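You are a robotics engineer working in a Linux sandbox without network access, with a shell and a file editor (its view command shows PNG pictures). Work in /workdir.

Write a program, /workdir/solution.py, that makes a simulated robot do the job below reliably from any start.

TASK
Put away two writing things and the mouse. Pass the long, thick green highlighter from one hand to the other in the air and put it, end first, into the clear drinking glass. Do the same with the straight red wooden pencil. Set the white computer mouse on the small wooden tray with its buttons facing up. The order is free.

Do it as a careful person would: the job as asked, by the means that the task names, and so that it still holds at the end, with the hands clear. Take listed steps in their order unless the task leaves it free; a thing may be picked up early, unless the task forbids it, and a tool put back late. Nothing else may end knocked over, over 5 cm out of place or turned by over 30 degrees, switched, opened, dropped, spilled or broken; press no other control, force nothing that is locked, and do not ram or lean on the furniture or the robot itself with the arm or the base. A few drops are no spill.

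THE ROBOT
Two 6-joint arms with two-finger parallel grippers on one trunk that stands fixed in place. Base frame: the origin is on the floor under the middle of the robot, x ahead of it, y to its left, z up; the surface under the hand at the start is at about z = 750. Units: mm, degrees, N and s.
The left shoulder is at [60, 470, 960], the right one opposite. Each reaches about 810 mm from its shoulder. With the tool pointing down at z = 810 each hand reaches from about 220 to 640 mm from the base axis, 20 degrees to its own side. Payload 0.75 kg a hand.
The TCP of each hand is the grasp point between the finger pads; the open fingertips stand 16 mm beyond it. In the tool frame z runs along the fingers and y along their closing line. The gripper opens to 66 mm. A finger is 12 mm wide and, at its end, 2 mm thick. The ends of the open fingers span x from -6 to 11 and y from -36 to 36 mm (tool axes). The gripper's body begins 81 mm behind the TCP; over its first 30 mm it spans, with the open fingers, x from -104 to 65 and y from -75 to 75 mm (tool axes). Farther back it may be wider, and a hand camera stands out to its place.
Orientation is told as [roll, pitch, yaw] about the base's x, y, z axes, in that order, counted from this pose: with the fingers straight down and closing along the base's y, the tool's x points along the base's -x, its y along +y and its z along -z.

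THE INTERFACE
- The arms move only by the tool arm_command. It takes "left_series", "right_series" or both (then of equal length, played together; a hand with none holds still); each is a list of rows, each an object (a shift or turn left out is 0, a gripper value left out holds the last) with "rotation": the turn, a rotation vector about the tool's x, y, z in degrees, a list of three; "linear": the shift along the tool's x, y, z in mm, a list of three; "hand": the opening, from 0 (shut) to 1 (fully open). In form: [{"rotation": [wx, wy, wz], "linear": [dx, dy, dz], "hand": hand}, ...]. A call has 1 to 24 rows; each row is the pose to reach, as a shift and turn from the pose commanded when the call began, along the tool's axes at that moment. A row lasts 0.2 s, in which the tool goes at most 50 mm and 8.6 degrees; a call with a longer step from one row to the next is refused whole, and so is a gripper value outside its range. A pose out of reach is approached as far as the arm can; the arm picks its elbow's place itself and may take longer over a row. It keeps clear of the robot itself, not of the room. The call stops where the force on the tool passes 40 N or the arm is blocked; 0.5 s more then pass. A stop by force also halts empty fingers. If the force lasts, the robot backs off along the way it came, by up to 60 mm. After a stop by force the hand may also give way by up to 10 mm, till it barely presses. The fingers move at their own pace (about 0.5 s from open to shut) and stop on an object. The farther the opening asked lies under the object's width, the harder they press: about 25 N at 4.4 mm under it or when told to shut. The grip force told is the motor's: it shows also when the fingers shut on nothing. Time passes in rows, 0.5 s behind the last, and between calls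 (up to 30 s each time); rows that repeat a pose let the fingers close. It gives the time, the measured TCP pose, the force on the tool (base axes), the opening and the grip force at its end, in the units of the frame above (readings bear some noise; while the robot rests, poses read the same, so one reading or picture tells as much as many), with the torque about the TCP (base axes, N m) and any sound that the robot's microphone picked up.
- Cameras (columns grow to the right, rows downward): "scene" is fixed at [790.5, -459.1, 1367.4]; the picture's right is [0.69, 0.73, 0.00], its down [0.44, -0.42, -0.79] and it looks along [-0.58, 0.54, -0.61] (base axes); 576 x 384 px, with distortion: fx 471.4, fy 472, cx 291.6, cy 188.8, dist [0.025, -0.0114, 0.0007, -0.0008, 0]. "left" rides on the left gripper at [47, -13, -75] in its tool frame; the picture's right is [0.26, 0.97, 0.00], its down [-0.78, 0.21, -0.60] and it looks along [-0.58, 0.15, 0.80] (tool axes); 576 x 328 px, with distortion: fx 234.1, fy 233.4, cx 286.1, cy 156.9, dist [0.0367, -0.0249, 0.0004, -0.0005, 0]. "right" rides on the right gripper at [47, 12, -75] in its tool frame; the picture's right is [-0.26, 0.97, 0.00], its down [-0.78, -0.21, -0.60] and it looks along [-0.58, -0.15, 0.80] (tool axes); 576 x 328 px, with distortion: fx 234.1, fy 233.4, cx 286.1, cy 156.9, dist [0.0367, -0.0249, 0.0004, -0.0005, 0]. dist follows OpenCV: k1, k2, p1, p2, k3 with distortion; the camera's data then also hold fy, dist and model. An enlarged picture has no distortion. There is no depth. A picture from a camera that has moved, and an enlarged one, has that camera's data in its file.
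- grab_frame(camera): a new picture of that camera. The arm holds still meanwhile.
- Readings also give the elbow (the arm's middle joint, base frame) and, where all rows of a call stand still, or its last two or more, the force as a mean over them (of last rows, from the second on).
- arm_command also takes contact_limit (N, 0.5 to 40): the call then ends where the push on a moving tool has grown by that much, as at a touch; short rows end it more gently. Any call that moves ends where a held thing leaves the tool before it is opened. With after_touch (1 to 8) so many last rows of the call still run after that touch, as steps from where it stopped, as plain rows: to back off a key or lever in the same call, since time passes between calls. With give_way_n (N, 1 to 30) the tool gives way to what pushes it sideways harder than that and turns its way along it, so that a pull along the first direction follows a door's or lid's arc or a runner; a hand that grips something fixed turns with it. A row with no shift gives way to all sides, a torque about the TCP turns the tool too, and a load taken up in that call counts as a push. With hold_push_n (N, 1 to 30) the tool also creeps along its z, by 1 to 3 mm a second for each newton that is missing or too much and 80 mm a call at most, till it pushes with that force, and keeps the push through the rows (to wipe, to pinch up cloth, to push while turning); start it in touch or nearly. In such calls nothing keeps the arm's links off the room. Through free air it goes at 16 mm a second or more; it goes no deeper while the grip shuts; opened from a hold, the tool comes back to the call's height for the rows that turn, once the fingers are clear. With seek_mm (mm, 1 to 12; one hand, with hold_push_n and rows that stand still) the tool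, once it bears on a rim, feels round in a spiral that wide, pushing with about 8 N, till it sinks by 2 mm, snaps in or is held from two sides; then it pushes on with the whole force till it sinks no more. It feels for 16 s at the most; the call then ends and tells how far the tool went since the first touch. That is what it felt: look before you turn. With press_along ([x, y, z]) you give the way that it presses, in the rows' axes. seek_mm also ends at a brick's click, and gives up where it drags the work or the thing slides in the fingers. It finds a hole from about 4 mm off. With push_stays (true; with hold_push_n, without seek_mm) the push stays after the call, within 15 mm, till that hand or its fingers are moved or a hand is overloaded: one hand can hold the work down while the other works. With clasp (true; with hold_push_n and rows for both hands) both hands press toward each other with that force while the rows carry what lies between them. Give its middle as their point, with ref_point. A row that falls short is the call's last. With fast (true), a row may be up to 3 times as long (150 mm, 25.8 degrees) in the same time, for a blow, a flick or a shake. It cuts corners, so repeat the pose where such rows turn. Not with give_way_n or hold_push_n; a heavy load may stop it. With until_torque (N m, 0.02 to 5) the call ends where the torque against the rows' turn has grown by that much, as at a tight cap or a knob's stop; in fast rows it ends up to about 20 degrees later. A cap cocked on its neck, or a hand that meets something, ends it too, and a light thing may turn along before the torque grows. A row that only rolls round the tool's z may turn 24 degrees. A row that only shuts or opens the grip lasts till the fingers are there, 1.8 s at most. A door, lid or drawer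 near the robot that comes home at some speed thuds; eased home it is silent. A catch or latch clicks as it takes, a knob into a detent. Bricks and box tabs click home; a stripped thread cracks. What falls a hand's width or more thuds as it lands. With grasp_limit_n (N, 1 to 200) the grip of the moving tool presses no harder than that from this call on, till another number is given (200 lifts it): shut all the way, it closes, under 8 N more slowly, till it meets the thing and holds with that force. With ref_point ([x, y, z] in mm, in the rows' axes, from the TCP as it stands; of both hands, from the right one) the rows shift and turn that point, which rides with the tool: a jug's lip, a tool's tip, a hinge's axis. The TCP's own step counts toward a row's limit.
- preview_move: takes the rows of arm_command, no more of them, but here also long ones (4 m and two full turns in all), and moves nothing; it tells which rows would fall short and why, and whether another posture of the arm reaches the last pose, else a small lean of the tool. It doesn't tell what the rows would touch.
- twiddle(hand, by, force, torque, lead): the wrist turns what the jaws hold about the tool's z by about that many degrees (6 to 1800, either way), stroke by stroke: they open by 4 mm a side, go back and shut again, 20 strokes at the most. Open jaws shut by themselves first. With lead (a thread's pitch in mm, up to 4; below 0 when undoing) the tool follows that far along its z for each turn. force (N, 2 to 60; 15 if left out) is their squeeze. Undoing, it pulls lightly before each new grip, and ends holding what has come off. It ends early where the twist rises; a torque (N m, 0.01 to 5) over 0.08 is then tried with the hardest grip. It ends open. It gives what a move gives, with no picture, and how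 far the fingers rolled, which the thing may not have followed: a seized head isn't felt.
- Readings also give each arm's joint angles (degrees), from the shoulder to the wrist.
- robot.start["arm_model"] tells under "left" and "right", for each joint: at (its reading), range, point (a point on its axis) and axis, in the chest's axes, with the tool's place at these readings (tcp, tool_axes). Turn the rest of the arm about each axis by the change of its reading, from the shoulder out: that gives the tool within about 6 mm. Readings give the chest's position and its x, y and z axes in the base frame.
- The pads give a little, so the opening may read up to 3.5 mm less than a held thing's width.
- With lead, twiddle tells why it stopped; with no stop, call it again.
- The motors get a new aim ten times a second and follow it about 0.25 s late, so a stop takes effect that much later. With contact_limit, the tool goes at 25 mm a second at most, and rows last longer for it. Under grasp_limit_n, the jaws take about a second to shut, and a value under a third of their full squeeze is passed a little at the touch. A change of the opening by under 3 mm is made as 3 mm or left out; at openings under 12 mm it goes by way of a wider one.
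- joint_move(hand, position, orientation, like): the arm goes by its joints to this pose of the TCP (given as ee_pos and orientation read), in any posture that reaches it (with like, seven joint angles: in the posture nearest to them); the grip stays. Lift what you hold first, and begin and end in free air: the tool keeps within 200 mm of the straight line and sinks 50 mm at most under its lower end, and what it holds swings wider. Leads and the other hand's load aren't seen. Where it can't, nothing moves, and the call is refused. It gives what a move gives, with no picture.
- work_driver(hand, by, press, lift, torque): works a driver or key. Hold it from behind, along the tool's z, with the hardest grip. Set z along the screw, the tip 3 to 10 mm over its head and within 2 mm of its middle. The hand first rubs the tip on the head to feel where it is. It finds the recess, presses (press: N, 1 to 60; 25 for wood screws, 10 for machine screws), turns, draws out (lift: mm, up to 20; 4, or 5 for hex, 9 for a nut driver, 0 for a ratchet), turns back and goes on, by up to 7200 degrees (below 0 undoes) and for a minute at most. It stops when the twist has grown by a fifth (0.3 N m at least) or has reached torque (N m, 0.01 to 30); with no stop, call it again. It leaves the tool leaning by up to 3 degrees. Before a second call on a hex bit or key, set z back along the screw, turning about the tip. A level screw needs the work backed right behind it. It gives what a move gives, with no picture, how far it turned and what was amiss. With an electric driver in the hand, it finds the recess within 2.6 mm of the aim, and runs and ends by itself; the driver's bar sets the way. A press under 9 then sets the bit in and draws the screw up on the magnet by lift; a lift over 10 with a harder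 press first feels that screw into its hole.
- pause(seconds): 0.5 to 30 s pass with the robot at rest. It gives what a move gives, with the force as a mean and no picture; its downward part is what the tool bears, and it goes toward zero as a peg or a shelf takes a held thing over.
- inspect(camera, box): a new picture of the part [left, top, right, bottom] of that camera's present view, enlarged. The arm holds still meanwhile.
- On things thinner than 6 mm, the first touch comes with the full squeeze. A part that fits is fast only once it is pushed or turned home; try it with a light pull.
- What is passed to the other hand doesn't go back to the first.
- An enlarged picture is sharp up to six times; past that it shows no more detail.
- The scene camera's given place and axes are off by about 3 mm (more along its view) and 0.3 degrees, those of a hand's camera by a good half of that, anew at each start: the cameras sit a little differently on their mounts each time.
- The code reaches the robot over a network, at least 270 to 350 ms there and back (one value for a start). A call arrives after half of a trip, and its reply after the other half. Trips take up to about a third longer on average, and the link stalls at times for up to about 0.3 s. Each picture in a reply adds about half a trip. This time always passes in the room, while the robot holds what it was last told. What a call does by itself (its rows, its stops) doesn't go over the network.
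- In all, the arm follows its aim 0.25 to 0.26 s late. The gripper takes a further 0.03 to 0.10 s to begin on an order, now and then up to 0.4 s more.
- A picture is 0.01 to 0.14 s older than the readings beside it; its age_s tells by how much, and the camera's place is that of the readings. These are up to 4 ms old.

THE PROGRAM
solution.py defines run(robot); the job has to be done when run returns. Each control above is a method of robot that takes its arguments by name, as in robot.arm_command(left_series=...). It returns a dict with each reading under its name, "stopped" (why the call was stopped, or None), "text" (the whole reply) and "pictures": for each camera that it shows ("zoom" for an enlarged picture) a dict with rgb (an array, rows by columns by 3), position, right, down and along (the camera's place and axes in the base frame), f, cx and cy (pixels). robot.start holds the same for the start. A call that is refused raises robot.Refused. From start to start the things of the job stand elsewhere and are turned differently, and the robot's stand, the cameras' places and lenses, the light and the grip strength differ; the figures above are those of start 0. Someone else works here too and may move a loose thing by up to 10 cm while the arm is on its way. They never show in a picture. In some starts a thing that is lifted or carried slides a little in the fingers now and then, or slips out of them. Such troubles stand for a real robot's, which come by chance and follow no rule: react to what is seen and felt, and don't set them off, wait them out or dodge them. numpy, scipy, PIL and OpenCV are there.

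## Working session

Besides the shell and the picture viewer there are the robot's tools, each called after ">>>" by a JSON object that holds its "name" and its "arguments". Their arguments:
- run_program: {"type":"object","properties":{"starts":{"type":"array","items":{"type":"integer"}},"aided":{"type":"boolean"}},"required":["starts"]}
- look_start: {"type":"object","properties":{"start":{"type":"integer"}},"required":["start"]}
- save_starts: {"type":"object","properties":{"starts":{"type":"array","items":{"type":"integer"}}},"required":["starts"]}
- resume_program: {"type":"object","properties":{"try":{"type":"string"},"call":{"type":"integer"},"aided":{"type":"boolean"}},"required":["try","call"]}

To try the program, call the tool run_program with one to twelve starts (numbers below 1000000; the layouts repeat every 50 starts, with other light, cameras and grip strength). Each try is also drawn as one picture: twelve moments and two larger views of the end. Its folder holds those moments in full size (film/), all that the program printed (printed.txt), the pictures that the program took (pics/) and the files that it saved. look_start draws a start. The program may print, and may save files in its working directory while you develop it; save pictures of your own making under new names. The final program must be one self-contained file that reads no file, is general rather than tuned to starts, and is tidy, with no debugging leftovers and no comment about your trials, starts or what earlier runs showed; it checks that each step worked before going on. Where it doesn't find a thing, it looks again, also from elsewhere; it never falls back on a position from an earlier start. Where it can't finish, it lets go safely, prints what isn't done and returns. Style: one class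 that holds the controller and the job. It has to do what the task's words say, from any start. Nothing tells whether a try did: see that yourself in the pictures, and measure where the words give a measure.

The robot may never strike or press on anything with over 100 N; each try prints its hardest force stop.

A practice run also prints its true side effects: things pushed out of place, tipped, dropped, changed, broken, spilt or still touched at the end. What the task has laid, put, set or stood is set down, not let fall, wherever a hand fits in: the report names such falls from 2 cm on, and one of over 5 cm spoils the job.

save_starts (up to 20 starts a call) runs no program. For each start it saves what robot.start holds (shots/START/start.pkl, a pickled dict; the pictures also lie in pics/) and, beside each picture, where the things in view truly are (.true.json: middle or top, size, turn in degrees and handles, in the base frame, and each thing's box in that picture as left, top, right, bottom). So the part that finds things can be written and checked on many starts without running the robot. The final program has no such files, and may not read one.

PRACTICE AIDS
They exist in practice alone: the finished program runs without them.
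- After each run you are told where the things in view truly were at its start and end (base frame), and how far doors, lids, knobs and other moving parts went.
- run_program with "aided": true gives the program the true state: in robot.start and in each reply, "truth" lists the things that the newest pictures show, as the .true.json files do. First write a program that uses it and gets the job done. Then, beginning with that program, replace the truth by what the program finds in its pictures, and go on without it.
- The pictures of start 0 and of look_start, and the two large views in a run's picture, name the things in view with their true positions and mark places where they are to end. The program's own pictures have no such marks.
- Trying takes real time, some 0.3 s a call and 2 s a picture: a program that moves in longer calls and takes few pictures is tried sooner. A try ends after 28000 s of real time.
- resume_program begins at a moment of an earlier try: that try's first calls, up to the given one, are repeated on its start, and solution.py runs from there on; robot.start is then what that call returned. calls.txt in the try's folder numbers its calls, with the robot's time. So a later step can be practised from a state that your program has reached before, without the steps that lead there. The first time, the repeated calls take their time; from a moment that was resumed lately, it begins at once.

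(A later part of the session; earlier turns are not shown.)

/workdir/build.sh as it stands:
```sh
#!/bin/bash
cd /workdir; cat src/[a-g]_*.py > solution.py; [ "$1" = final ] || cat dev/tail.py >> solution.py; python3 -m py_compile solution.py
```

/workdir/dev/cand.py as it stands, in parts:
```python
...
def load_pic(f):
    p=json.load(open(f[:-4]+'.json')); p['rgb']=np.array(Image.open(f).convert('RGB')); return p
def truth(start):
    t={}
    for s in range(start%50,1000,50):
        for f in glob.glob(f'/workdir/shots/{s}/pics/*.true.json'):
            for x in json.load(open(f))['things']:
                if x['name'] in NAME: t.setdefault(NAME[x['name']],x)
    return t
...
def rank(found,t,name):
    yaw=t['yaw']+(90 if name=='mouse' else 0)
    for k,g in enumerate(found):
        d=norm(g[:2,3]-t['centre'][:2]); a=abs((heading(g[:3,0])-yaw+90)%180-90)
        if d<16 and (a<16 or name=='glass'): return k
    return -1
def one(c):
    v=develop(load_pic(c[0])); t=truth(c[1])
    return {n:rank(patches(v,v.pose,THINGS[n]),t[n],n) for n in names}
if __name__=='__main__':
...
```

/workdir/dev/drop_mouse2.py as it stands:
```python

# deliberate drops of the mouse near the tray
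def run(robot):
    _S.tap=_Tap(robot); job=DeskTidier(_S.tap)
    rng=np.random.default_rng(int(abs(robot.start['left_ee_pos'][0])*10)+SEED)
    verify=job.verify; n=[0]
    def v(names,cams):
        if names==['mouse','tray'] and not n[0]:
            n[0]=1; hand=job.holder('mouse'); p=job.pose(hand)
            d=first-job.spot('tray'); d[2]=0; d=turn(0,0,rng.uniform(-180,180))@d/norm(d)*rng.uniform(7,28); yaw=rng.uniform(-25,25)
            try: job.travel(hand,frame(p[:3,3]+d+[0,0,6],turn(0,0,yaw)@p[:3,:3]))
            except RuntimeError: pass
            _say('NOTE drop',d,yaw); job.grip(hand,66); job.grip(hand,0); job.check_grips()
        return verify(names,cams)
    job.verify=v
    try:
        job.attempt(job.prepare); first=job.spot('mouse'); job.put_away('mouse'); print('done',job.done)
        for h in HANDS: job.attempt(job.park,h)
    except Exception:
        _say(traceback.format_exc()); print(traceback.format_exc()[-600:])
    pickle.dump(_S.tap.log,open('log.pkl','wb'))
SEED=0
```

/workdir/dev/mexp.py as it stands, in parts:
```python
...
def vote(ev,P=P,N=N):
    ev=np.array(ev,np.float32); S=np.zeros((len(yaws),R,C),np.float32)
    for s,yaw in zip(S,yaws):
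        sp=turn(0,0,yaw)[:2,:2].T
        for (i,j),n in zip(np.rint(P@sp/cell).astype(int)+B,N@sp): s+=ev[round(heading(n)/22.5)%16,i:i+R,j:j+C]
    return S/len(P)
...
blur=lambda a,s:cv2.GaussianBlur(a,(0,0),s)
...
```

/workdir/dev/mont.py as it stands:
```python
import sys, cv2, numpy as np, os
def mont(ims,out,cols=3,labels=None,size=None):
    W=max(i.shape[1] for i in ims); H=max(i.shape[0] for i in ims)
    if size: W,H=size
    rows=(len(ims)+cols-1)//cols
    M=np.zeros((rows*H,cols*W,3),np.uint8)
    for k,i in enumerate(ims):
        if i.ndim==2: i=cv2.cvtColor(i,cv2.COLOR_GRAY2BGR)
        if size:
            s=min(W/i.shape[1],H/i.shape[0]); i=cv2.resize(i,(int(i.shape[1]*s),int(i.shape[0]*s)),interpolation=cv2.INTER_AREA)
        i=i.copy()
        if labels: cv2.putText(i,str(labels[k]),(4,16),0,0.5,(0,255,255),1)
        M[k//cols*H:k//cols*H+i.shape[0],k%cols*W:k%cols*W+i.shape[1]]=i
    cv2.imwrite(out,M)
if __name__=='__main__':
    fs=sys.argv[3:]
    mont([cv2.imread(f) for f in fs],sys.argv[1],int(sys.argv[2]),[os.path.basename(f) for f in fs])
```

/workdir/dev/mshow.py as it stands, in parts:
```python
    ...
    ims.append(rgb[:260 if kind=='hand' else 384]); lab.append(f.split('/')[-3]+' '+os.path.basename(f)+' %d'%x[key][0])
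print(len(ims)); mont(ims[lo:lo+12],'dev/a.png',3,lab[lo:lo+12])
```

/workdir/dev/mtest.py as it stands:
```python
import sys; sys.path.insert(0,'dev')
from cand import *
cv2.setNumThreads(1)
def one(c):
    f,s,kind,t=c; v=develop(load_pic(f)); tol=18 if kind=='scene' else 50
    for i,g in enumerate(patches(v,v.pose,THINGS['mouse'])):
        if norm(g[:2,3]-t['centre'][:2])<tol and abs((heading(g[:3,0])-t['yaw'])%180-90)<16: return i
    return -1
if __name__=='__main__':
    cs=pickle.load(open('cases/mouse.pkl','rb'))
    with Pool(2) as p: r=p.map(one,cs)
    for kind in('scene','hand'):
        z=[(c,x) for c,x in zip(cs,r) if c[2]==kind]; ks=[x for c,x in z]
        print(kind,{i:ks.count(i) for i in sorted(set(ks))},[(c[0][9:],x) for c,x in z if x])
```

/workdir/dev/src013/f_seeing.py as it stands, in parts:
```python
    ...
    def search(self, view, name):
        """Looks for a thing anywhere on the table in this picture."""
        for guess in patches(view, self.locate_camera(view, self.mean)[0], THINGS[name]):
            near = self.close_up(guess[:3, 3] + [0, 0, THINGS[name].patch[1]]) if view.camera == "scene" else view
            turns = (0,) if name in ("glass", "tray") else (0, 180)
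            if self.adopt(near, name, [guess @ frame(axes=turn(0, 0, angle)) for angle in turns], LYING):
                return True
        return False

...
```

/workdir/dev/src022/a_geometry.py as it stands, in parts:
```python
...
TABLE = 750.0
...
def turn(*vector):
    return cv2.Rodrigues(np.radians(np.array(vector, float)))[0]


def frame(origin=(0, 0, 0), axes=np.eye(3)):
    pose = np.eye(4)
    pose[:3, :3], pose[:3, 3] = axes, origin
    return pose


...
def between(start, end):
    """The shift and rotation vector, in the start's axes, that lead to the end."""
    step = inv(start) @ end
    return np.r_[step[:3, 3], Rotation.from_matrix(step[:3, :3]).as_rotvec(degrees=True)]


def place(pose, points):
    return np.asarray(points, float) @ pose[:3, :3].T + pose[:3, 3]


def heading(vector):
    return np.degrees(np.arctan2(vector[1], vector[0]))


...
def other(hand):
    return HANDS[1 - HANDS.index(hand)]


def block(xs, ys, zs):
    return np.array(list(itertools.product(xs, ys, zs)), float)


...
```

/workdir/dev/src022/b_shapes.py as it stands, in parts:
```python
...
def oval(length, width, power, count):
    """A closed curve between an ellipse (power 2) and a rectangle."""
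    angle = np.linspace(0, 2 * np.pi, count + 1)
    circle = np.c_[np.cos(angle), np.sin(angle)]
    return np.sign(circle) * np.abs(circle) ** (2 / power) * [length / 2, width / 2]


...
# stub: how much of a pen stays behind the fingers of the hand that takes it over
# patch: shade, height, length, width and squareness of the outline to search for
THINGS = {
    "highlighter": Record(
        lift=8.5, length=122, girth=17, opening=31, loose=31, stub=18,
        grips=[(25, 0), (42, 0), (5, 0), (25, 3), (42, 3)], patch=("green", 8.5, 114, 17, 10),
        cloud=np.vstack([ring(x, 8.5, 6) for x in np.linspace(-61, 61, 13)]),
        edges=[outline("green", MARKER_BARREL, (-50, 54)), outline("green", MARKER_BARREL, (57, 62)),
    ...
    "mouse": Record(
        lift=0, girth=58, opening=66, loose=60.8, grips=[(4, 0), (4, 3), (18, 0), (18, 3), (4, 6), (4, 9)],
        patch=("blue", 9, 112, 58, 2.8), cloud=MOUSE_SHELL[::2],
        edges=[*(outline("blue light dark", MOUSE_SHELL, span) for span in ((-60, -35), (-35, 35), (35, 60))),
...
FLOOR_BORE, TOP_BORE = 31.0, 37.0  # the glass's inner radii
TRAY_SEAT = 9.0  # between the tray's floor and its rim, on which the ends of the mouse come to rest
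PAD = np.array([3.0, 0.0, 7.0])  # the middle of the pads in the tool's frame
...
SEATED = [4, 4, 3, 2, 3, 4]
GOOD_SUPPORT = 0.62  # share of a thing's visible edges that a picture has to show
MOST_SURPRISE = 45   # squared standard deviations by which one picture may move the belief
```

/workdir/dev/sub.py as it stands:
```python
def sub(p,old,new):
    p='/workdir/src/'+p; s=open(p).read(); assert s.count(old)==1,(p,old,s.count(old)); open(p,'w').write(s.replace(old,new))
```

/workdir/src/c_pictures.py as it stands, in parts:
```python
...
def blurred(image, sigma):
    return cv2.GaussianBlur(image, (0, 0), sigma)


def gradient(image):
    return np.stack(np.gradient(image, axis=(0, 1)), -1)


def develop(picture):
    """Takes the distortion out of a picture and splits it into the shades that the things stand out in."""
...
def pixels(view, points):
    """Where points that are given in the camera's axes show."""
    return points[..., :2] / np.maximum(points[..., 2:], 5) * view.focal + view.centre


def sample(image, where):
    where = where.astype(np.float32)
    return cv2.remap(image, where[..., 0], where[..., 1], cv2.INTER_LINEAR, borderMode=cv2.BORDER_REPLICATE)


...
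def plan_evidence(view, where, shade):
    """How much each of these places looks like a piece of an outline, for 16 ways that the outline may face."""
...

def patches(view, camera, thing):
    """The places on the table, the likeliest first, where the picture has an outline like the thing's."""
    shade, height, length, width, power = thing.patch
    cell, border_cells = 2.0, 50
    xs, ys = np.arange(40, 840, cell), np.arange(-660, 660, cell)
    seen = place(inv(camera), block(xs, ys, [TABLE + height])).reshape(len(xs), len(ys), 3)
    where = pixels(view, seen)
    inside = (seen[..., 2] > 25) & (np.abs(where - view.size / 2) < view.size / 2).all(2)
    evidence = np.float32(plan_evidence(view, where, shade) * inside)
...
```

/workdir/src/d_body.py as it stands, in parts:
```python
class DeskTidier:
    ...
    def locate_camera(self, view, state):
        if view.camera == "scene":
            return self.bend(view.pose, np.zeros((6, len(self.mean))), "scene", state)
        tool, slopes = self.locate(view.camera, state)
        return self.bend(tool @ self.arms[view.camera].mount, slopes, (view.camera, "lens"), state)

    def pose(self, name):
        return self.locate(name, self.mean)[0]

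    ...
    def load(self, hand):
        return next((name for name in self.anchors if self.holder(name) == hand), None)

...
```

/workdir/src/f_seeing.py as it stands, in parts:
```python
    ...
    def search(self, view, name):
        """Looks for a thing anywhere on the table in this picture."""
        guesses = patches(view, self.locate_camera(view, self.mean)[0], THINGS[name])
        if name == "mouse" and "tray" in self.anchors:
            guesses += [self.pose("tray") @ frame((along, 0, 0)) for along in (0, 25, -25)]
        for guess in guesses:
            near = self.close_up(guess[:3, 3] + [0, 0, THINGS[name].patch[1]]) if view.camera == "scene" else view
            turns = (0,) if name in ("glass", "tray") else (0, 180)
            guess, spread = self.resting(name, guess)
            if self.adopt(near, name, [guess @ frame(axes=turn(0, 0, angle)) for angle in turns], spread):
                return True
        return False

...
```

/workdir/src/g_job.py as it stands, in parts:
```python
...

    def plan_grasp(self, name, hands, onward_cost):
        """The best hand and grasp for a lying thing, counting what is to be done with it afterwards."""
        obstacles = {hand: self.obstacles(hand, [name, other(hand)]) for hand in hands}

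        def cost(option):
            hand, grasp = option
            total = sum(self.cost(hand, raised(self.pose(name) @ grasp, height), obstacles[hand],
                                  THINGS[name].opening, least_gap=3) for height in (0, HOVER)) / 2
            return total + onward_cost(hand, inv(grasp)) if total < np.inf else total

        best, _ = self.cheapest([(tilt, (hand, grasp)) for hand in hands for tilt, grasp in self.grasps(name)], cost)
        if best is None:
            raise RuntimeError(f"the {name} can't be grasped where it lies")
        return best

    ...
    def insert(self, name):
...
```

```bash
cd /workdir && for s in 115 154 216 171; do echo == $s; sed -n '/NOTE drop/,$p' runs/026_start$s/dbg.txt | grep -v "see \|DONE find\|DONE recover\|travel\|check_home\|put_mouse" | cut -c1-190 | uniq -f2 | head -42; done
```

```text
== 115
[71 145s] NOTE drop [19.8 13.1  0. ] -10.340567367446102
[72 146s] grip right 66 -> 66.0 0.1
[73 148s] grip right 0 -> 0.0 25.6
[74 150s] grip right 12.0 -> 12.1 0.0
[75 153s] slide right [ 418.9 -271.8  862.6] miss [1.8 1.6 2.5] [0.5 0.1 0. ] q [ 28  19 103   2  57 -61] w 12.1 F [-0.7, -0.6, -8.7] cpu 0.0
[78 160s]   adopt mouse scene False HOME [ 399.5 -291.9  759. ] sup 0.00 
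[79 160s]   adopt mouse scene False HOME [ 399.6 -291.9  759. ] sup 0.00 
[81 166s]   adopt mouse right False HOME [ 400.  -291.9  759. ] sup 0.63 
[83 170s]   adopt mouse right True HOME [ 400.  -292.1  759. ] sup 1.00 (array([ 413.5, -288. ,  759.2]), [-0.09, -1.0, -0.01])
[86 177s]   adopt mouse right False HOME [ 398.8 -292.2  759. ] sup 0.00 
[89 177s]   adopt mouse scene True  [ 412. -292.  758.] sup 1.00 (array([ 413.6, -290.5,  755.9]), [-0.08, -1.0, -0.04])
[89 177s] DONE plan_grasp ['mouse'] cpu 0
[90 183s] grip right 66.0 -> 66.0 0.1
[94 193s] grip right 66 -> 66.0 0.1
[99 202s] slide right [ 412.6 -272.   807.7] miss [-0.5  0.3  0.1] [-0.2  0.   0.1] q [ 37  29 103 -19  56 -25] w 66.0 F [-6.7, -3.8, 3.6] cpu 0.0
[103 207s] slide right [ 412.6 -271.9  791.1] miss [ 0.1  0.4 -0.7] [-0.1 -0.1 -0. ] q [ 37  31 103 -20  54 -24] w 66.0 F [5.5, 4.2, -7.3] cpu 0.0
[105 210s] slide right [ 412.4 -271.9  783.7] miss [-1.  -0.9 -1.1] [-0.2 -0.1  0.2] q [ 37  32 104 -20  53 -23] w 66.0 F [2.3, 1.3, 5.4] cpu 0.0
[107 214s] STOP stopped in row 3 (right hand): the held thing left the tool; the commanded pose is now the measured one
[108 216s] grip right 0 -> 0.0 25.8
[108 216s]   !! pick ['mouse', 'right'] the right hand missed the mouse
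[109 217s] grip right 12.0 -> 12.1 0.1
[110 220s] slide right [ 410.6 -254.1  848.7] miss [2.4 4.5 8. ] [ 1.  -1.4  0.5] q [ 40  24 100 -20  62 -27] w 12.1 F [-0.1, -1.3, -9.5] cpu 0.0
[114 228s]   adopt mouse scene False HOME [ 400.2 -291.4  759. ] sup 0.00 
[115 228s]   adopt mouse scene False HOME [ 400.4 -291.3  759. ] sup 0.00 
[117 233s]   adopt mouse right False HOME [ 400.8 -291.1  759. ] sup 0.00 
[119 238s]   adopt mouse right False HOME [ 401.  -290.8  759. ] sup 0.53 
[122 245s]   adopt mouse right False HOME [ 400.8 -291.1  759. ] sup 0.00 
[125 245s]   adopt mouse scene False  [ 672. -416.  750.] sup 0.38 
[126 245s]   adopt mouse scene False  [492. 282. 758.] sup 0.31 
[127 245s]   adopt mouse scene False  [356. 406. 750.] sup 0.39 
[128 245s]   adopt mouse scene False  [ 446. -192.  750.] sup 0.32 
[129 245s]   adopt mouse scene False  [ 400.5 -291.3  758. ] sup 0.55 
[130 245s]   adopt mouse scene False  [ 393.6 -267.3  758. ] sup 0.58 
[131 245s]   adopt mouse scene False  [ 407.4 -315.3  758. ] sup 0.54 
[134 257s]   adopt mouse scene True  [ 416. -290.  758.] sup 1.00 (array([ 419.6, -287.7,  756.4]), [-0.32, -0.95, -0.08])
[134 257s]   !! plan_grasp ['mouse'] the mouse can't be grasped where it lies
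[135 257s]   adopt mouse scene False HOME [ 400.5 -291.4  759. ] sup 0.00 
[136 257s]   adopt mouse scene False HOME [ 400.4 -291.4  759. ] sup 0.00 
[138 264s]   adopt mouse right False HOME [ 400.7 -291.3  759. ] sup 0.00 
[140 269s]   adopt mouse right False HOME [ 400.8 -290.9  759. ] sup 0.53 
[143 276s]   adopt mouse right False HOME [ 400.9 -291.1  759. ] sup 0.00 
[146 276s]   adopt mouse scene False  [618.  28. 750.] sup 0.37 
== 154
[63 128s] NOTE drop [14.9 16.   0. ] -23.335956736504176
[64 130s] grip right 66 -> 66.0 0.0
[65 132s] grip right 0 -> 0.0 20.4
[66 133s] grip right 12.0 -> 12.0 0.1
[67 136s] slide right [ 353.1 -150.4  861.7] miss [1.7 0.7 0.8] [-0.2  0.4  0.7] q [ 47  23  96   3  60 112] w 12.0 F [-1.5, -0.2, -9.8] cpu 0.0
[70 143s]   adopt mouse scene False HOME [ 329.5 -160.9  759. ] sup 0.00 
[73 149s]   adopt mouse right False HOME [ 329.5 -160.6  759. ] sup 0.00 
[75 154s]   adopt mouse right False HOME [ 330.2 -161.3  759. ] sup 0.00 
[78 161s]   adopt mouse right False HOME [ 329.5 -160.8  759. ] sup 0.00 
[81 161s]   adopt mouse scene False  [524. -96. 750.] sup 0.46 
[82 161s]   adopt mouse scene False  [506.  80. 758.] sup 0.44 
[83 161s]   adopt mouse scene False  [ 414. -108.  758.] sup 0.58 
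[84 161s]   adopt mouse scene False  [510. 124. 758.] sup 0.44 
[85 161s]   adopt mouse scene True  [ 329.4 -160.9  758. ] sup 0.88 (array([ 328.3, -154.8,  752.6]), [-0.4, 0.92, -0.02])
[85 161s]   !! plan_grasp ['mouse'] the mouse can't be grasped where it lies
[86 170s] slide right [ 236.2 -198.5 1039.5] miss [-1.1  1.2  1.8] [-0.3 -0.1  0.2] q [ 62 -12 108  -7  75  49] w 12.0 F [2.2, 1.3, -8.5] cpu 0.0
[88 175s]   adopt mouse scene False HOME [ 329.6 -161.1  759. ] sup 0.00 
[89 175s]   adopt mouse scene False HOME [ 329.7 -161.1  759. ] sup 0.00 
[91 180s]   adopt mouse right False HOME [ 329.6 -160.6  759. ] sup 0.00 
[93 185s]   adopt mouse right False HOME [ 330.2 -161.4  759. ] sup 0.00 
[96 192s]   adopt mouse right False HOME [ 329.7 -160.8  759. ] sup 0.00 
[99 192s]   adopt mouse scene False  [494. 100. 758.] sup 0.48 
[100 192s]   adopt mouse scene False  [544. -90. 750.] sup 0.48 
[101 192s]   adopt mouse scene False  [ 408. -104.  758.] sup 0.47 
[102 192s]   adopt mouse scene False  [294. -68. 758.] sup 0.51 
[103 192s]   adopt mouse scene True  [ 329.5 -161.   758. ] sup 0.74 (array([ 329.2, -159.8,  751.5]), [-0.6, 0.76, -0.23])
[103 192s] DONE plan_grasp ['mouse'] cpu 0
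[104 200s] grip right 66.0 -> 65.8 0.0
[110 213s] grip right 66 -> 65.8 0.0
[111 216s] slide right [ 332.4 -156.2  807.7] miss [-0.3  0.4 -0.4] [ 0.1 -0.1  0.1] q [ 45  22 113  17  35 -77] w 65.8 F [3.1, 2.0, 5.7] cpu 0.0
[114 220s] slide right [ 332.8 -155.8  790.5] miss [ 0.5 -0.3 -0.6] [ 0.1  0.2 -0.2] q [ 45  24 114  18  30 -77] w 65.8 F [5.0, 4.5, -8.3] cpu 0.0
[116 222s] slide right [ 332.5 -156.2  783.6] miss [ 0.3 -1.2 -0.4] [ 0.   0.1 -0.1] q [ 44  25 116  21  28 -78] w 65.8 F [2.7, 2.5, 5.3] cpu 0.0
[118 226s] STOP stopped in row 1 (right hand): the held thing left the tool; the commanded pose is now the measured one
[119 227s] grip right 0 -> 0.0 19.7
[119 227s]   !! pick ['mouse', 'right'] the right hand missed the mouse
[120 229s] grip right 12.0 -> 12.0 0.0
[121 232s] slide right [ 334.2 -166.4  849.3] miss [1.4 0.5 5.2] [ 0.7 -0.2  0.2] q [ 43  13 116  17  36 -76] w 12.0 F [8.5, 8.9, -6.8] cpu 0.0
[125 241s]   adopt mouse scene False HOME [ 332.7 -160.6  759. ] sup 0.00 
[126 241s]   adopt mouse scene False HOME [ 332.9 -160.5  759. ] sup 0.00 
[128 246s]   adopt mouse right False HOME [ 333. -160.  759.] sup 0.00 
[130 251s]   adopt mouse right False HOME [ 333.7 -160.8  759. ] sup 0.00 
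[133 258s]   adopt mouse right False HOME [ 333.1 -160.1  759. ] sup 0.00 
== 216
[62 128s] NOTE drop [-5.3  5.6  0. ] 12.854518114417843
[63 130s] grip right 66 -> 66.0 0.1
[64 132s] grip right 0 -> 0.0 24.5
[65 133s] grip right 12.0 -> 12.1 0.0
[66 136s] slide right [ 381.3 -220.7  858.5] miss [-0.4  3.4  0.3] [-0.1 -0.2 -0.6] q [ 38  20 103   1  56 -53] w 12.1 F [0.6, 0.4, -10.4] cpu 0.0
[69 143s]   adopt mouse scene True HOME [ 389.6 -232.4  759. ] sup 0.00 (array([ 380.3, -229.5,  761. ]), [-0.06, -1.0, 0.01])
[70 143s]   adopt mouse scene True HOME [ 390.2 -232.6  759. ] sup 0.00 (array([ 380.9, -229.6,  761.1]), [-0.06, -1.0, 0.01])
[72 148s]   adopt mouse right True HOME [ 390.6 -232.4  759. ] sup 0.98 (array([ 380. , -230. ,  759.1]), [-0.06, -1.0, -0.02])
[74 153s]   adopt mouse right True HOME [ 391.9 -231.5  759. ] sup 0.99 (array([ 379.9, -230. ,  758.5]), [-0.05, -1.0, 0.0])
[77 160s]   adopt mouse right True HOME [ 392.1 -232.3  759. ] sup 0.00 (array([ 380.9, -229.8,  759.6]), [-0.07, -1.0, -0.0])
[80 160s]   adopt mouse scene False  [486. -92. 750.] sup 0.48 
[81 160s]   adopt mouse scene False  [450. -30. 758.] sup 0.31 
[82 160s]   adopt mouse scene True  [ 372. -230.  758.] sup 0.99 (array([ 380.1, -230.4,  757.3]), [-0.06, -1.0, 0.01])
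[82 160s]   !! plan_grasp ['mouse'] the mouse can't be grasped where it lies
[83 168s] slide right [ 293.1 -245.4 1038.8] miss [-0.6  1.2  1.2] [-0.1  0.3  0.2] q [ 51 -12 108 -10  75  54] w 12.1 F [2.8, 1.5, -7.8] cpu 0.0
[85 172s]   adopt mouse scene True HOME [ 392.8 -232.9  759. ] sup 0.00 (array([ 383.3, -229.8,  761. ]), [-0.06, -1.0, 0.01])
[86 172s]   adopt mouse scene True HOME [ 393.2 -233.   759. ] sup 0.00 (array([ 383.8, -230. ,  761. ]), [-0.06, -1.0, 0.01])
[88 178s]   adopt mouse right True HOME [ 393.6 -232.9  759. ] sup 0.99 (array([ 382.6, -230.5,  759.2]), [-0.06, -1.0, -0.02])
[90 182s]   adopt mouse right True HOME [ 394.4 -232.3  759. ] sup 0.97 (array([ 382.4, -230.6,  758.5]), [-0.05, -1.0, -0.0])
[93 190s]   adopt mouse right True HOME [ 394.7 -232.8  759. ] sup 0.00 (array([ 383.3, -230.3,  759.5]), [-0.07, -1.0, -0.0])
[96 190s]   adopt mouse scene False  [488. -92. 750.] sup 0.44 
[97 190s]   adopt mouse scene False  [532.  26. 758.] sup 0.40 
[98 190s]   adopt mouse scene True  [ 376. -232.  758.] sup 0.99 (array([ 382.5, -230.8,  757.3]), [-0.06, -1.0, 0.0])
[98 190s]   !! plan_grasp ['mouse'] the mouse can't be grasped where it lies
[99 198s] slide right [ 295.2 -245.6 1038.8] miss [-0.4  1.4  1.3] [-0.   0.3  0.3] q [ 51 -12 108 -10  75  54] w 12.1 F [2.5, 1.4, -8.9] cpu 0.0
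[101 202s]   adopt mouse scene True HOME [ 395.1 -233.2  759. ] sup 0.00 (array([ 385.6, -230.2,  761. ]), [-0.06, -1.0, 0.01])
[102 202s]   adopt mouse scene True HOME [ 395.5 -233.4  759. ] sup 0.00 (array([ 386.1, -230.3,  761.2]), [-0.06, -1.0, 0.01])
[104 208s]   adopt mouse right True HOME [ 395.8 -233.4  759. ] sup 0.99 (array([ 384.8, -231.2,  759.3]), [-0.06, -1.0, -0.02])
[106 212s]   adopt mouse right True HOME [ 396.5 -233.   759. ] sup 0.98 (array([ 384.4, -231.1,  758.3]), [-0.05, -1.0, -0.01])
[109 220s]   adopt mouse right True HOME [ 396.5 -233.3  759. ] sup 0.00 (array([ 384.9, -230.8,  759.8]), [-0.07, -1.0, 0.0])
[112 220s]   adopt mouse scene False  [490. -94. 750.] sup 0.44 
[113 220s]   adopt mouse scene True  [ 378. -232.  758.] sup 1.00 (array([ 384.4, -231.3,  757.4]), [-0.06, -1.0, 0.01])
[113 220s]   !! plan_grasp ['mouse'] the mouse can't be grasped where it lies
[114 227s] slide right [ 297.8 -245.9 1038.7] miss [-1.4  1.6  1.1] [-0.2  0.1  0.2] q [ 51 -12 108 -10  74  54] w 12.1 F [1.3, 2.0, -9.1] cpu 0.0
[116 231s]   adopt mouse scene True HOME [ 397.1 -233.7  759. ] sup 0.00 (array([ 387.5, -230.6,  761.1]), [-0.06, -1.0, 0.01])
[117 231s]   adopt mouse scene True HOME [ 397.4 -233.7  759. ] sup 0.00 (array([ 388. , -230.8,  761.1]), [-0.06, -1.0, 0.01])
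[119 236s]   adopt mouse right True HOME [ 397.7 -233.7  759. ] sup 0.98 (array([ 386.4, -231.4,  759.3]), [-0.06, -1.0, -0.02])
[121 241s]   adopt mouse right True HOME [ 398.  -233.5  759. ] sup 0.99 (array([ 385.7, -231.9,  758.4]), [-0.05, -1.0, 0.0])
[124 248s]   adopt mouse right True HOME [ 398.1 -233.7  759. ] sup 0.00 (array([ 386.4, -231.1,  760. ]), [-0.07, -1.0, 0.0])
[127 248s]   adopt mouse scene False  [492. -94. 750.] sup 0.42 
[128 248s]   adopt mouse scene False  [532.  24. 758.] sup 0.31 
[129 248s]   adopt mouse scene False  [452. -32. 758.] sup 0.33 
== 171
[69 140s] NOTE drop [ -8.4 -10.5   0. ] 15.035575250978788
[70 141s] grip right 66 -> 65.9 0.0
[71 143s] grip right 0 -> 0.0 19.4
[72 145s] grip right 12.0 -> 12.0 0.1
[73 148s] slide right [ 454.5 -214.3  861.4] miss [ 1.1 -0.4  1.2] [ 0.2 -0.3 -0. ] q [  33   29   87    1   63 -122] w 12.0 F [-3.1, -1.5, -9.4] cpu 0.0
[76 157s]   adopt mouse scene True HOME [ 463.1 -200.6  759. ] sup 0.00 (array([ 454.8, -205.7,  763.6]), [-0.89, 0.46, 0.05])
[77 157s]   adopt mouse scene True HOME [ 463.8 -200.3  759. ] sup 0.00 (array([ 455.5, -205.4,  763.5]), [-0.89, 0.46, 0.05])
[79 163s]   adopt mouse right True HOME [ 464.4 -200.2  759. ] sup 0.99 (array([ 454.9, -208.7,  758.5]), [-0.89, 0.46, 0.01])
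[81 167s]   adopt mouse right True HOME [ 465.6 -200.4  759. ] sup 0.93 (array([ 455. , -207.9,  758. ]), [-0.89, 0.46, 0.02])
[84 174s]   adopt mouse right False HOME [ 465.7 -200.1  759. ] sup 0.00 
[87 174s]   adopt mouse scene False  [414. 186. 758.] sup 0.34 
[88 174s]   adopt mouse scene False  [512.  16. 750.] sup 0.34 
[89 174s]   adopt mouse scene False  [724. -86. 750.] sup 0.26 
[90 174s]   adopt mouse scene True  [ 450. -214.  758.] sup 1.00 (array([ 454.2, -208.6,  759.4]), [-0.89, 0.46, 0.06])
[90 174s] DONE plan_grasp ['mouse'] cpu 0
[91 182s] grip right 66.0 -> 65.9 0.1
[94 187s] grip right 66 -> 65.9 0.1
[96 191s] slide right [ 453.3 -205.1  808.9] miss [ 0.1 -0.4  0.4] [ 0.2  0.3 -0.2] q [ 42  36  90 -23  58  78] w 65.9 F [-4.3, -2.8, -7.4] cpu 0.0
[102 200s] slide right [ 453.  -204.7  792.3] miss [ 0.3  0.1 -0. ] [-0.1 -0.1  0.1] q [ 42  37  90 -24  56  79] w 65.9 F [-1.3, -1.1, -0.3] cpu 0.0
[104 203s] slide right [ 452.8 -204.4  784.9] miss [1.7 2.3 0.3] [-0.6  0.1  0.3] q [ 42  38  90 -24  55  80] w 65.9 F [-9.5, -8.5, 5.4] cpu 0.0
[106 207s] grip right 0 -> 53.1 23.8
[106 207s]   attach mouse right [ 7.1  0.  25.7] [0.93, -0.0, -0.36]
[107 208s] STOP stopped in row 2 (right hand): the held thing left the tool; the commanded pose is now the measured one
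[107 208s]   !! send ['right'] the mouse has left the right hand
[107 208s]   !! pick ['mouse', 'right'] the mouse has left the right hand
[108 210s] grip right 12.0 -> 12.0 0.0
[109 213s] slide right [ 445.5 -184.9  848.4] miss [0.9 1.8 6.2] [-0.7 -0.4  0.3] q [ 45  31  87 -22  62  78] w 12.0 F [-1.4, -3.0, -9.1] cpu 0.0
[113 221s]   adopt mouse scene True HOME [ 465.1 -200.   759. ] sup 0.00 (array([ 458.9, -204.9,  762.8]), [-0.91, 0.42, 0.06])
[114 221s]   adopt mouse scene False HOME [ 465.4 -199.9  759. ] sup 0.00 
[116 226s]   adopt mouse right True HOME [ 465.7 -200.   759. ] sup 0.99 (array([ 458.4, -208.1,  759.2]), [-0.91, 0.41, 0.02])
[118 230s]   adopt mouse right False HOME [ 467.  -200.2  759. ] sup 0.00 
[121 237s]   adopt mouse right False HOME [ 465.7 -200.3  759. ] sup 0.00 
[124 237s]   adopt mouse scene False  [416. 184. 758.] sup 0.35 
[125 237s]   adopt mouse scene False  [350. 180. 758.] sup 0.36 
[126 237s]   adopt mouse scene False  [512.   8. 750.] sup 0.32 
[127 237s]   adopt mouse scene False  [414. 226. 758.] sup 0.26 
[128 237s]   adopt mouse scene True  [ 465.4 -199.7  758. ] sup 1.00 (array([ 459.2, -204.7,  763.6]), [-0.91, 0.42, 0.06])
[128 237s] DONE plan_grasp ['mouse'] cpu 0
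[129 245s] grip right 66.0 -> 65.9 0.1
[132 250s] grip right 66 -> 65.9 0.1
[135 256s] slide right [ 461.9 -208.2  802.3] miss [-0.6  0.5 -0.5] [0.1 0.  0.1] q [ 37  38  84 -10  61  64] w 65.9 F [-7.9, -7.1, -3.5] cpu 0.0
[139 262s] slide right [ 461.8 -208.   785.4] miss [-0.1 -0.3 -0.7] [ 0.1  0.2 -0.1] q [ 37  40  84 -11  59  64] w 65.9 F [2.7, 2.8, -7.7] cpu 0.0
```

```bash
cd /workdir && cat > /tmp/v.py <<'E'
import sys; sys.path.insert(0,'dev')
from cand import *
from mont import mont
ims=[];lab=[]
for d,s in (('026_start154',154),('026_start115',115),('026_start171',171),('026_start216',216)):
    fs=sorted(glob.glob(f'runs/{d}/pics/*_scene.png'),key=lambda f:int(os.path.basename(f).split('_')[0]))
    fs=[f for f in fs if int(os.path.basename(f).split('_')[0])>90]
    for f in fs[:3]:
        p=load_pic(f); v=develop(p); t=truth(s)['tray']
        rgb=cv2.undistort(p['rgb'],np.array([[v.focal[0],0,v.centre[0]],[0,v.focal[1],v.centre[1]],[0,0,1]]),np.array(p['dist']))
        xs,ys=np.arange(-100,100,1.)+t['centre'][0],np.arange(-100,100,1.)+t['centre'][1]
        w=pixels(v,place(inv(v.pose),block(xs,ys,[TABLE+9])).reshape(200,200,3))
        im=sample(rgb,w)[:,:,::-1].copy()
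        for g in patches(v,v.pose,THINGS['mouse']):
            q=place(g,np.c_[oval(112,58,2.8,30),np.zeros(31)])[:,:2]-[xs[0],ys[0]]; cv2.polylines(im,[q[:,::-1].astype(np.int32)],True,(0,255,0))
        ims+=[im,(sample(v.shades['white'],w)*255).astype(np.uint8),(sample(v.shades['blue'],w)*100+110).clip(0,255).astype(np.uint8)]; lab+=[f'{s} '+os.path.basename(f),'','']
mont(ims,'dev/a.png',9,lab)
E
python3 /tmp/v.py
```

```text
(no output)
```

View /workdir/dev/a.png

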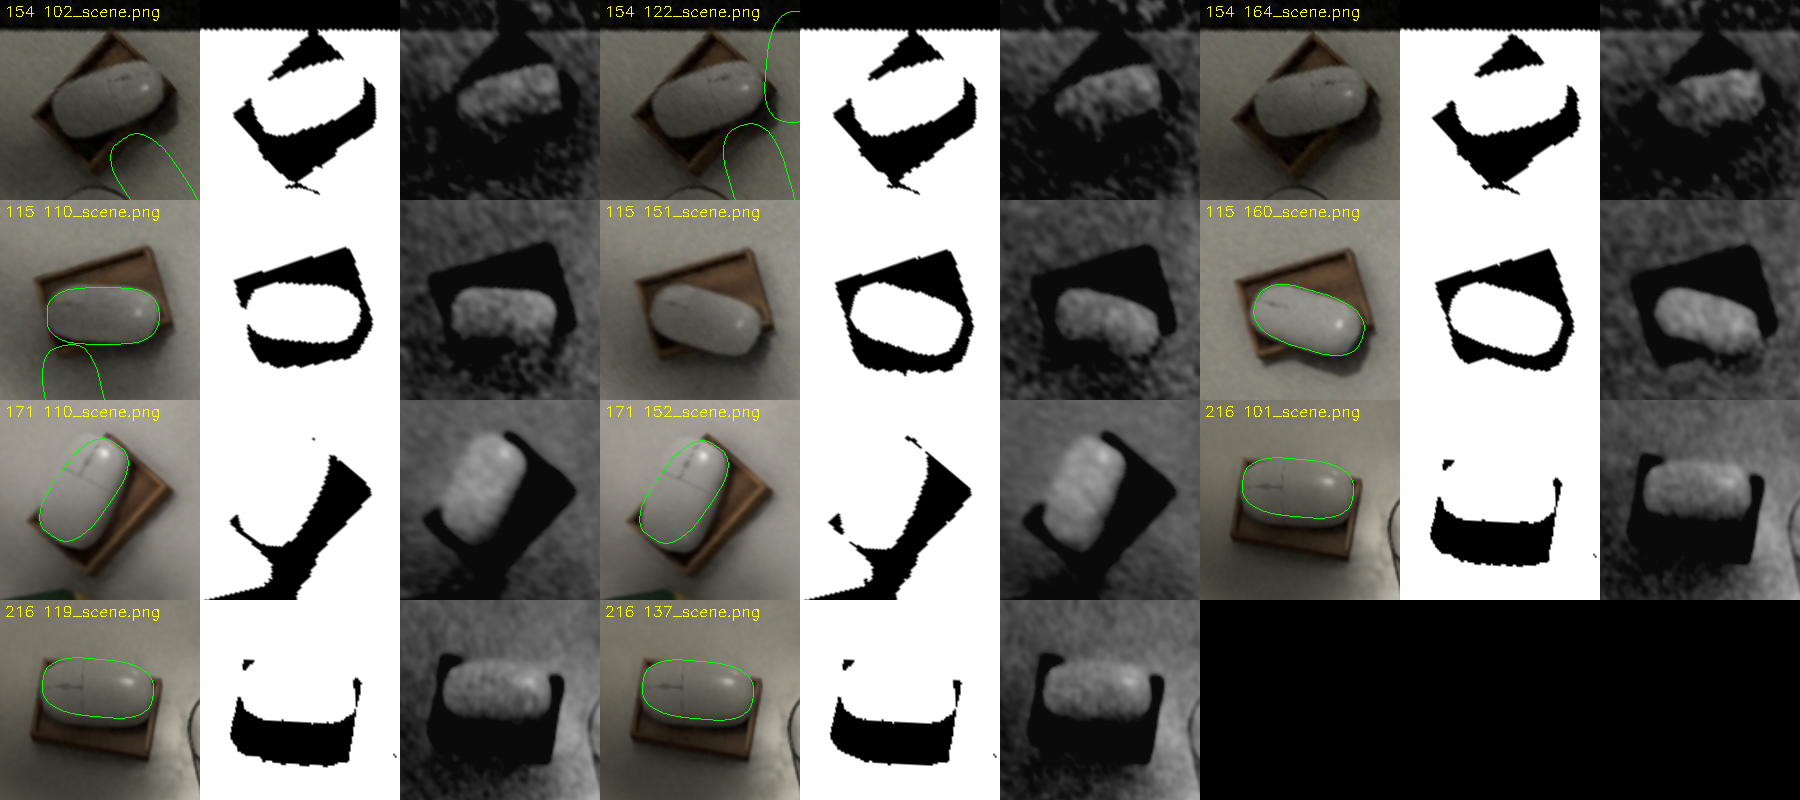

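```bash
cd /workdir && cat > /tmp/tc.py <<'E'
import sys; sys.path.insert(0,'dev')
from cand import *
out=[]
for d in sorted(glob.glob('/workdir/runs/02[6-9]_*')+glob.glob('/workdir/runs/01[56]_*')):
    if not os.path.exists(d+'/log.pkl'): continue
    log=pickle.load(open(d+'/log.pkl','rb')); fs=sorted([f for f in glob.glob(d+'/pics/*.png') if '/000_' not in f],key=lambda f:int(os.path.basename(f).split('_')[0]))
    calls=[(n,x) for n,x in enumerate(log) if x[0] in('grab_frame','inspect')]
    txt=open(d+'/dbg.txt').read(); m=re.search(r'\[(\d+) \d+s\] NOTE drop',txt)
    if len(calls)!=len(fs) or not m: continue
    last=None
    for (n,(k,kw,r)),f in zip(calls,fs):
        t=[x for x in r.get('truth') or [] if x['name']=='computer mouse']
        if n>int(m[1]) and k=='grab_frame' and kw['camera']=='scene' and t: out.append((f,0,'scene',t[0]))
print(len(out)); pickle.dump(out,open('cases/mouse_tray.pkl','wb'))
E
python3 /tmp/tc.py; sed -i "s#open('cases/mouse.pkl','rb')#open(os.environ.get('CS','cases/mouse.pkl'),'rb')#" dev/mexp.py dev/mtest.py
sed -i "s/for kind in('scene','hand'):/for kind in sorted({c[2] for c in cs}):/" dev/mexp.py dev/mtest.py
cat > /tmp/v4.py <<'E'
def variants(sh,inside):
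    out={}
    def step(b):
        b=3*blur(b,1); b-=blur(b,5); gb=np.stack(np.gradient(b),-1)
        return np.array([np.tanh(-10*gb@n) for n in ns])
    d=blur(sh['dark'],1.5); H=np.stack([np.stack(np.gradient(g),-1) for g in np.gradient(d)],-1)
    h=np.array([np.tanh(-150*(H@n)@n) for n in ns])
    g=(blur(sh['white']*inside,6)[B:-B,B:-B]-0.8).clip(0)/0.2
    w=blur(sh['white'],2); gw=np.stack(np.gradient(w),-1)
    ew=np.array([np.tanh(-10*gw@n) for n in ns])
    eb=step(sh['blue'])
    out['now']=vote((eb+h)*inside)*g
    out['bw']=vote((step(sh['blue']+sh['white'])+h)*inside)*g
    out['ew']=vote((eb+h+ew)*inside)*g
    out['max']=vote(np.maximum(eb+h,2*ew-0.4*(1-np.abs(ew))-1.6*(np.abs(ew)<0.1))*inside)*g
    near=(1-blur(sh['white'],2)).clip(0,0.15)/0.15
    out['mix']=vote(((eb+h)*(1-near)+2*ew*near)*inside)*g
    return out
E
CS=cases/mouse_tray.pkl python3 dev/mexp.py /tmp/v4.py | cut -c1-150; python3 dev/mexp.py /tmp/v4.py
```

```text
28
now scene {-1: 11, 0: 6, 1: 4, 2: 6, 3: 1} score p5 0.63 med 0.76; rival med 0.81 ['0r', '0r', '0r', '0r', '0r', '0r', '0r', '0r', '0r', '0r', '0r', '
bw scene {0: 22, 1: 1, 2: 2, 3: 2, 4: 1} score p5 0.68 med 0.94; rival med 0.83 ['0r', '0r', '0r']
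ew scene {0: 25, 1: 2, 2: 1} score p5 1.00 med 1.19; rival med 0.99 []
max scene {0: 28} score p5 1.14 med 1.68; rival med 0.93 []
mix scene {0: 28} score p5 1.10 med 1.64; rival med 0.86 []
now hand {-1: 1, 0: 131, 1: 2, 3: 1} score p5 0.92 med 1.48; rival med 0.76 ['112r017', '13r036']
now scene {-1: 1, 0: 145, 1: 2} score p5 0.90 med 1.38; rival med 0.81 ['171s']
bw hand {-1: 2, 0: 127, 1: 4, 4: 1, 5: 1} score p5 0.90 med 1.49; rival med 0.81 ['124r035', '112r017', '15r019', '13r036']
bw scene {-1: 2, 0: 143, 1: 3} score p5 0.91 med 1.37; rival med 0.83 ['171s', '221s']
ew hand {-1: 4, 0: 118, 1: 9, 2: 3, 3: 1} score p5 0.95 med 1.55; rival med 0.99 ['124r035', '112r017', '69r017', '15r019', '13r036']
ew scene {-1: 2, 0: 138, 1: 1, 2: 3, 3: 3, 5: 1} score p5 0.97 med 1.41; rival med 1.01 ['23s', '23r', '70r', '115r', '171s', '221s']
max hand {-1: 4, 0: 116, 1: 9, 2: 4, 3: 1, 4: 1} score p5 0.97 med 1.54; rival med 1.02 ['124r035', '112r017', '59r037', '19r017', '17r016', '13r036']
max scene {-1: 2, 0: 138, 1: 6, 2: 1, 4: 1} score p5 1.00 med 1.40; rival med 0.98 ['23s', '23r', '74r']
mix hand {-1: 4, 0: 117, 1: 9, 2: 5} score p5 0.95 med 1.49; rival med 0.96 ['124r035', '112r017', '19r017', '13r036']
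mix scene {-1: 2, 0: 143, 1: 2, 3: 1} score p5 0.97 med 1.38; rival med 0.90 ['23s', '23r', '74r']
```

```bash
cd /workdir && python3 - <<'E'
import sys; sys.path.insert(0,'dev')
from sub import sub
s=open('src/c_pictures.py').read()
a=s.index("def patches(view, camera, thing):")
s=s[:a]+'''def outline_scores(evidence, length, width, power):
    """For each inner cell of the plan: the mean evidence along an outline round it at its best turn, and that turn."""
    curve = oval(length, width, power, 20000)
    run = np.r_[0, np.cumsum(norm(np.diff(curve, axis=0), axis=1))]
    picks = np.searchsorted(run, np.linspace(0, run[-1], 49)[:-1] + 1).clip(1)
    points, normals = curve[picks], (curve[picks] - curve[picks - 1])[:, ::-1] * [1, -1]
    rows, columns = np.subtract(evidence.shape[1:], 2 * PLAN_MARGIN)
    yaws = np.arange(0, 180, 180 if length == width else 3 if width < 20 else 6)
    scores = np.zeros((len(yaws), rows, columns), np.float32)
    for score, yaw in zip(scores, yaws):
        spin = turn(0, 0, yaw)[:2, :2].T
        for (i, j), normal in zip(np.rint(points @ spin / PLAN_CELL).astype(int) + PLAN_MARGIN, normals @ spin):
            score += evidence[round(heading(normal) / 22.5) % 16, i:i + rows, j:j + columns]
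    return scores.max(0) / len(points), yaws[scores.argmax(0)]


def patches(view, camera, thing):
    """Yields the places on the table, the likeliest first, where the picture has an outline like the thing's."""
    shades, height, *shape = thing.patch
    xs, ys = np.arange(40, 840, PLAN_CELL), np.arange(-660, 660, PLAN_CELL)
    inner = slice(PLAN_MARGIN, -PLAN_MARGIN)
    seen = place(inv(camera), block(xs, ys, [TABLE + height])).reshape(len(xs), len(ys), 3)
    where = pixels(view, seen)
    inside = (seen[..., 2] > 25) & (np.abs(where - view.size / 2) < view.size / 2).all(2)
    for shade in shades.split():
        score, yaw = outline_scores(np.float32(plan_evidence(view, where, shade) * inside), *shape)
        if "white" in shades:
            score *= 5 * (blurred(sample(view.shades["white"], where) * inside, 6)[inner, inner] - 0.8).clip(0)
        for _ in range(4):
            i, j = np.unravel_index(score.argmax(), score.shape)
            if score[i, j] > 0.15:
                yield frame((xs[inner][i], ys[inner][j], TABLE + thing.lift), turn(0, 0, yaw[i, j]))
            score[max(i - 20, 0):i + 21, max(j - 20, 0):j + 21] = 0


'''
open('src/c_pictures.py','w').write(s)
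sub('b_shapes.py','''grips=[(4, 0), (4, 3), (18, 0), (18, 3), (4, 6), (4, 9)],
        patch=("blue", 9,''','''grips=[(4, 0), (4, 3), (18, 0), (18, 3), (4, 6)],
        patch=("blue white", 9,''')
sub('b_shapes.py','# patch: shade, height,','# patch: shades, height,')
sub('b_shapes.py','''GOOD_SUPPORT = ''','''
PLAN_CELL = 2.0      # things are searched for in a plan of the table with cells of this size
PLAN_MARGIN = 50     # cells along the plan's sides in which no thing's middle is looked for
GOOD_SUPPORT = ''')
sub('f_seeing.py','''        guesses = patches(view, self.locate_camera(view, self.mean)[0], THINGS[name])
        if name == "mouse" and "tray" in self.anchors:
            guesses += [self.pose("tray") @ frame((along, 0, 0)) for along in (0, 25, -25)]
        for guess in guesses:
''','''        for guess in patches(view, self.locate_camera(view, self.mean)[0], THINGS[name]):
''')
sub('g_job.py','''    def plan_grasp(self, name, hands, onward_cost):
        """The best hand and grasp for a lying thing, counting what is to be done with it afterwards."""
        obstacles = {hand: self.obstacles(hand, [name, other(hand)]) for hand in hands}
''','''    def on_tray(self, name):
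        return "tray" in self.anchors and (np.abs(between(self.pose("tray"), self.pose(name))[:2]) < TRAY_HALF).all()

    def plan_grasp(self, name, hands, onward_cost):
        """The best hand and grasp for a lying thing, counting what is to be done with it afterwards."""
        touchable = [name, "tray"] if self.on_tray(name) else [name]
        obstacles = {hand: self.obstacles(hand, [*touchable, other(hand)]) for hand in hands}
''')
sub('b_shapes.py','''TRAY_SEAT = ''','''TRAY_HALF = (60.0, 40.0)  # half its length and width
TRAY_SEAT = ''')
E
sed -i 's/enumerate(patches(\(.*\))):/enumerate(list(patches(\1))):/' dev/mtest.py; sed -i 's/rank(patches(v,v.pose,THINGS\[n\]),/rank(list(patches(v,v.pose,THINGS[n])),/; s/d<16 and/d<22 and/' dev/cand.py
CS=cases/mouse_tray.pkl python3 dev/mtest.py | cut -c1-100; python3 dev/mtest.py;  python3 dev/cand.py highlighter pencil tray glass
```

```text
scene {0: 6, 1: 4, 2: 6, 3: 1, 4: 11} [('runs/026_start115/pics/110_scene.png', 2), ('runs/026_start
hand {-1: 1, 0: 131, 1: 2, 3: 1} [('runs/022_start112/pics/017_left.png', -1), ('runs/020_start63/pics/040_right.png', 1), ('runs/017_start7/pics/017_left.png', 1), ('runs/014_start13/pics/036_right.png', 3)]
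scene {-1: 1, 0: 145, 1: 2} [('shots/23/pics/000_scene.png', 1), ('runs/022_start115/pics/003_scene.png', 1), ('shots/171/pics/000_scene.png', -1)]
highlighter {0: 153} []
pencil {0: 149, 1: 2, 3: 2} [(111, 'r', 3), (177, 's', 1), (210, 's', 3), (224, 's', 1)]
tray {0: 153} []
glass {-1: 1, 0: 150, 1: 2} [(2, 'r', 1), (18, 's', -1), (152, 's', 1)]
```

```bash
cd /workdir && ./build.sh; cat dev/drop_mouse2.py >> solution.py; awk 'length>120' src/*.py
```

```text
(no output)
```

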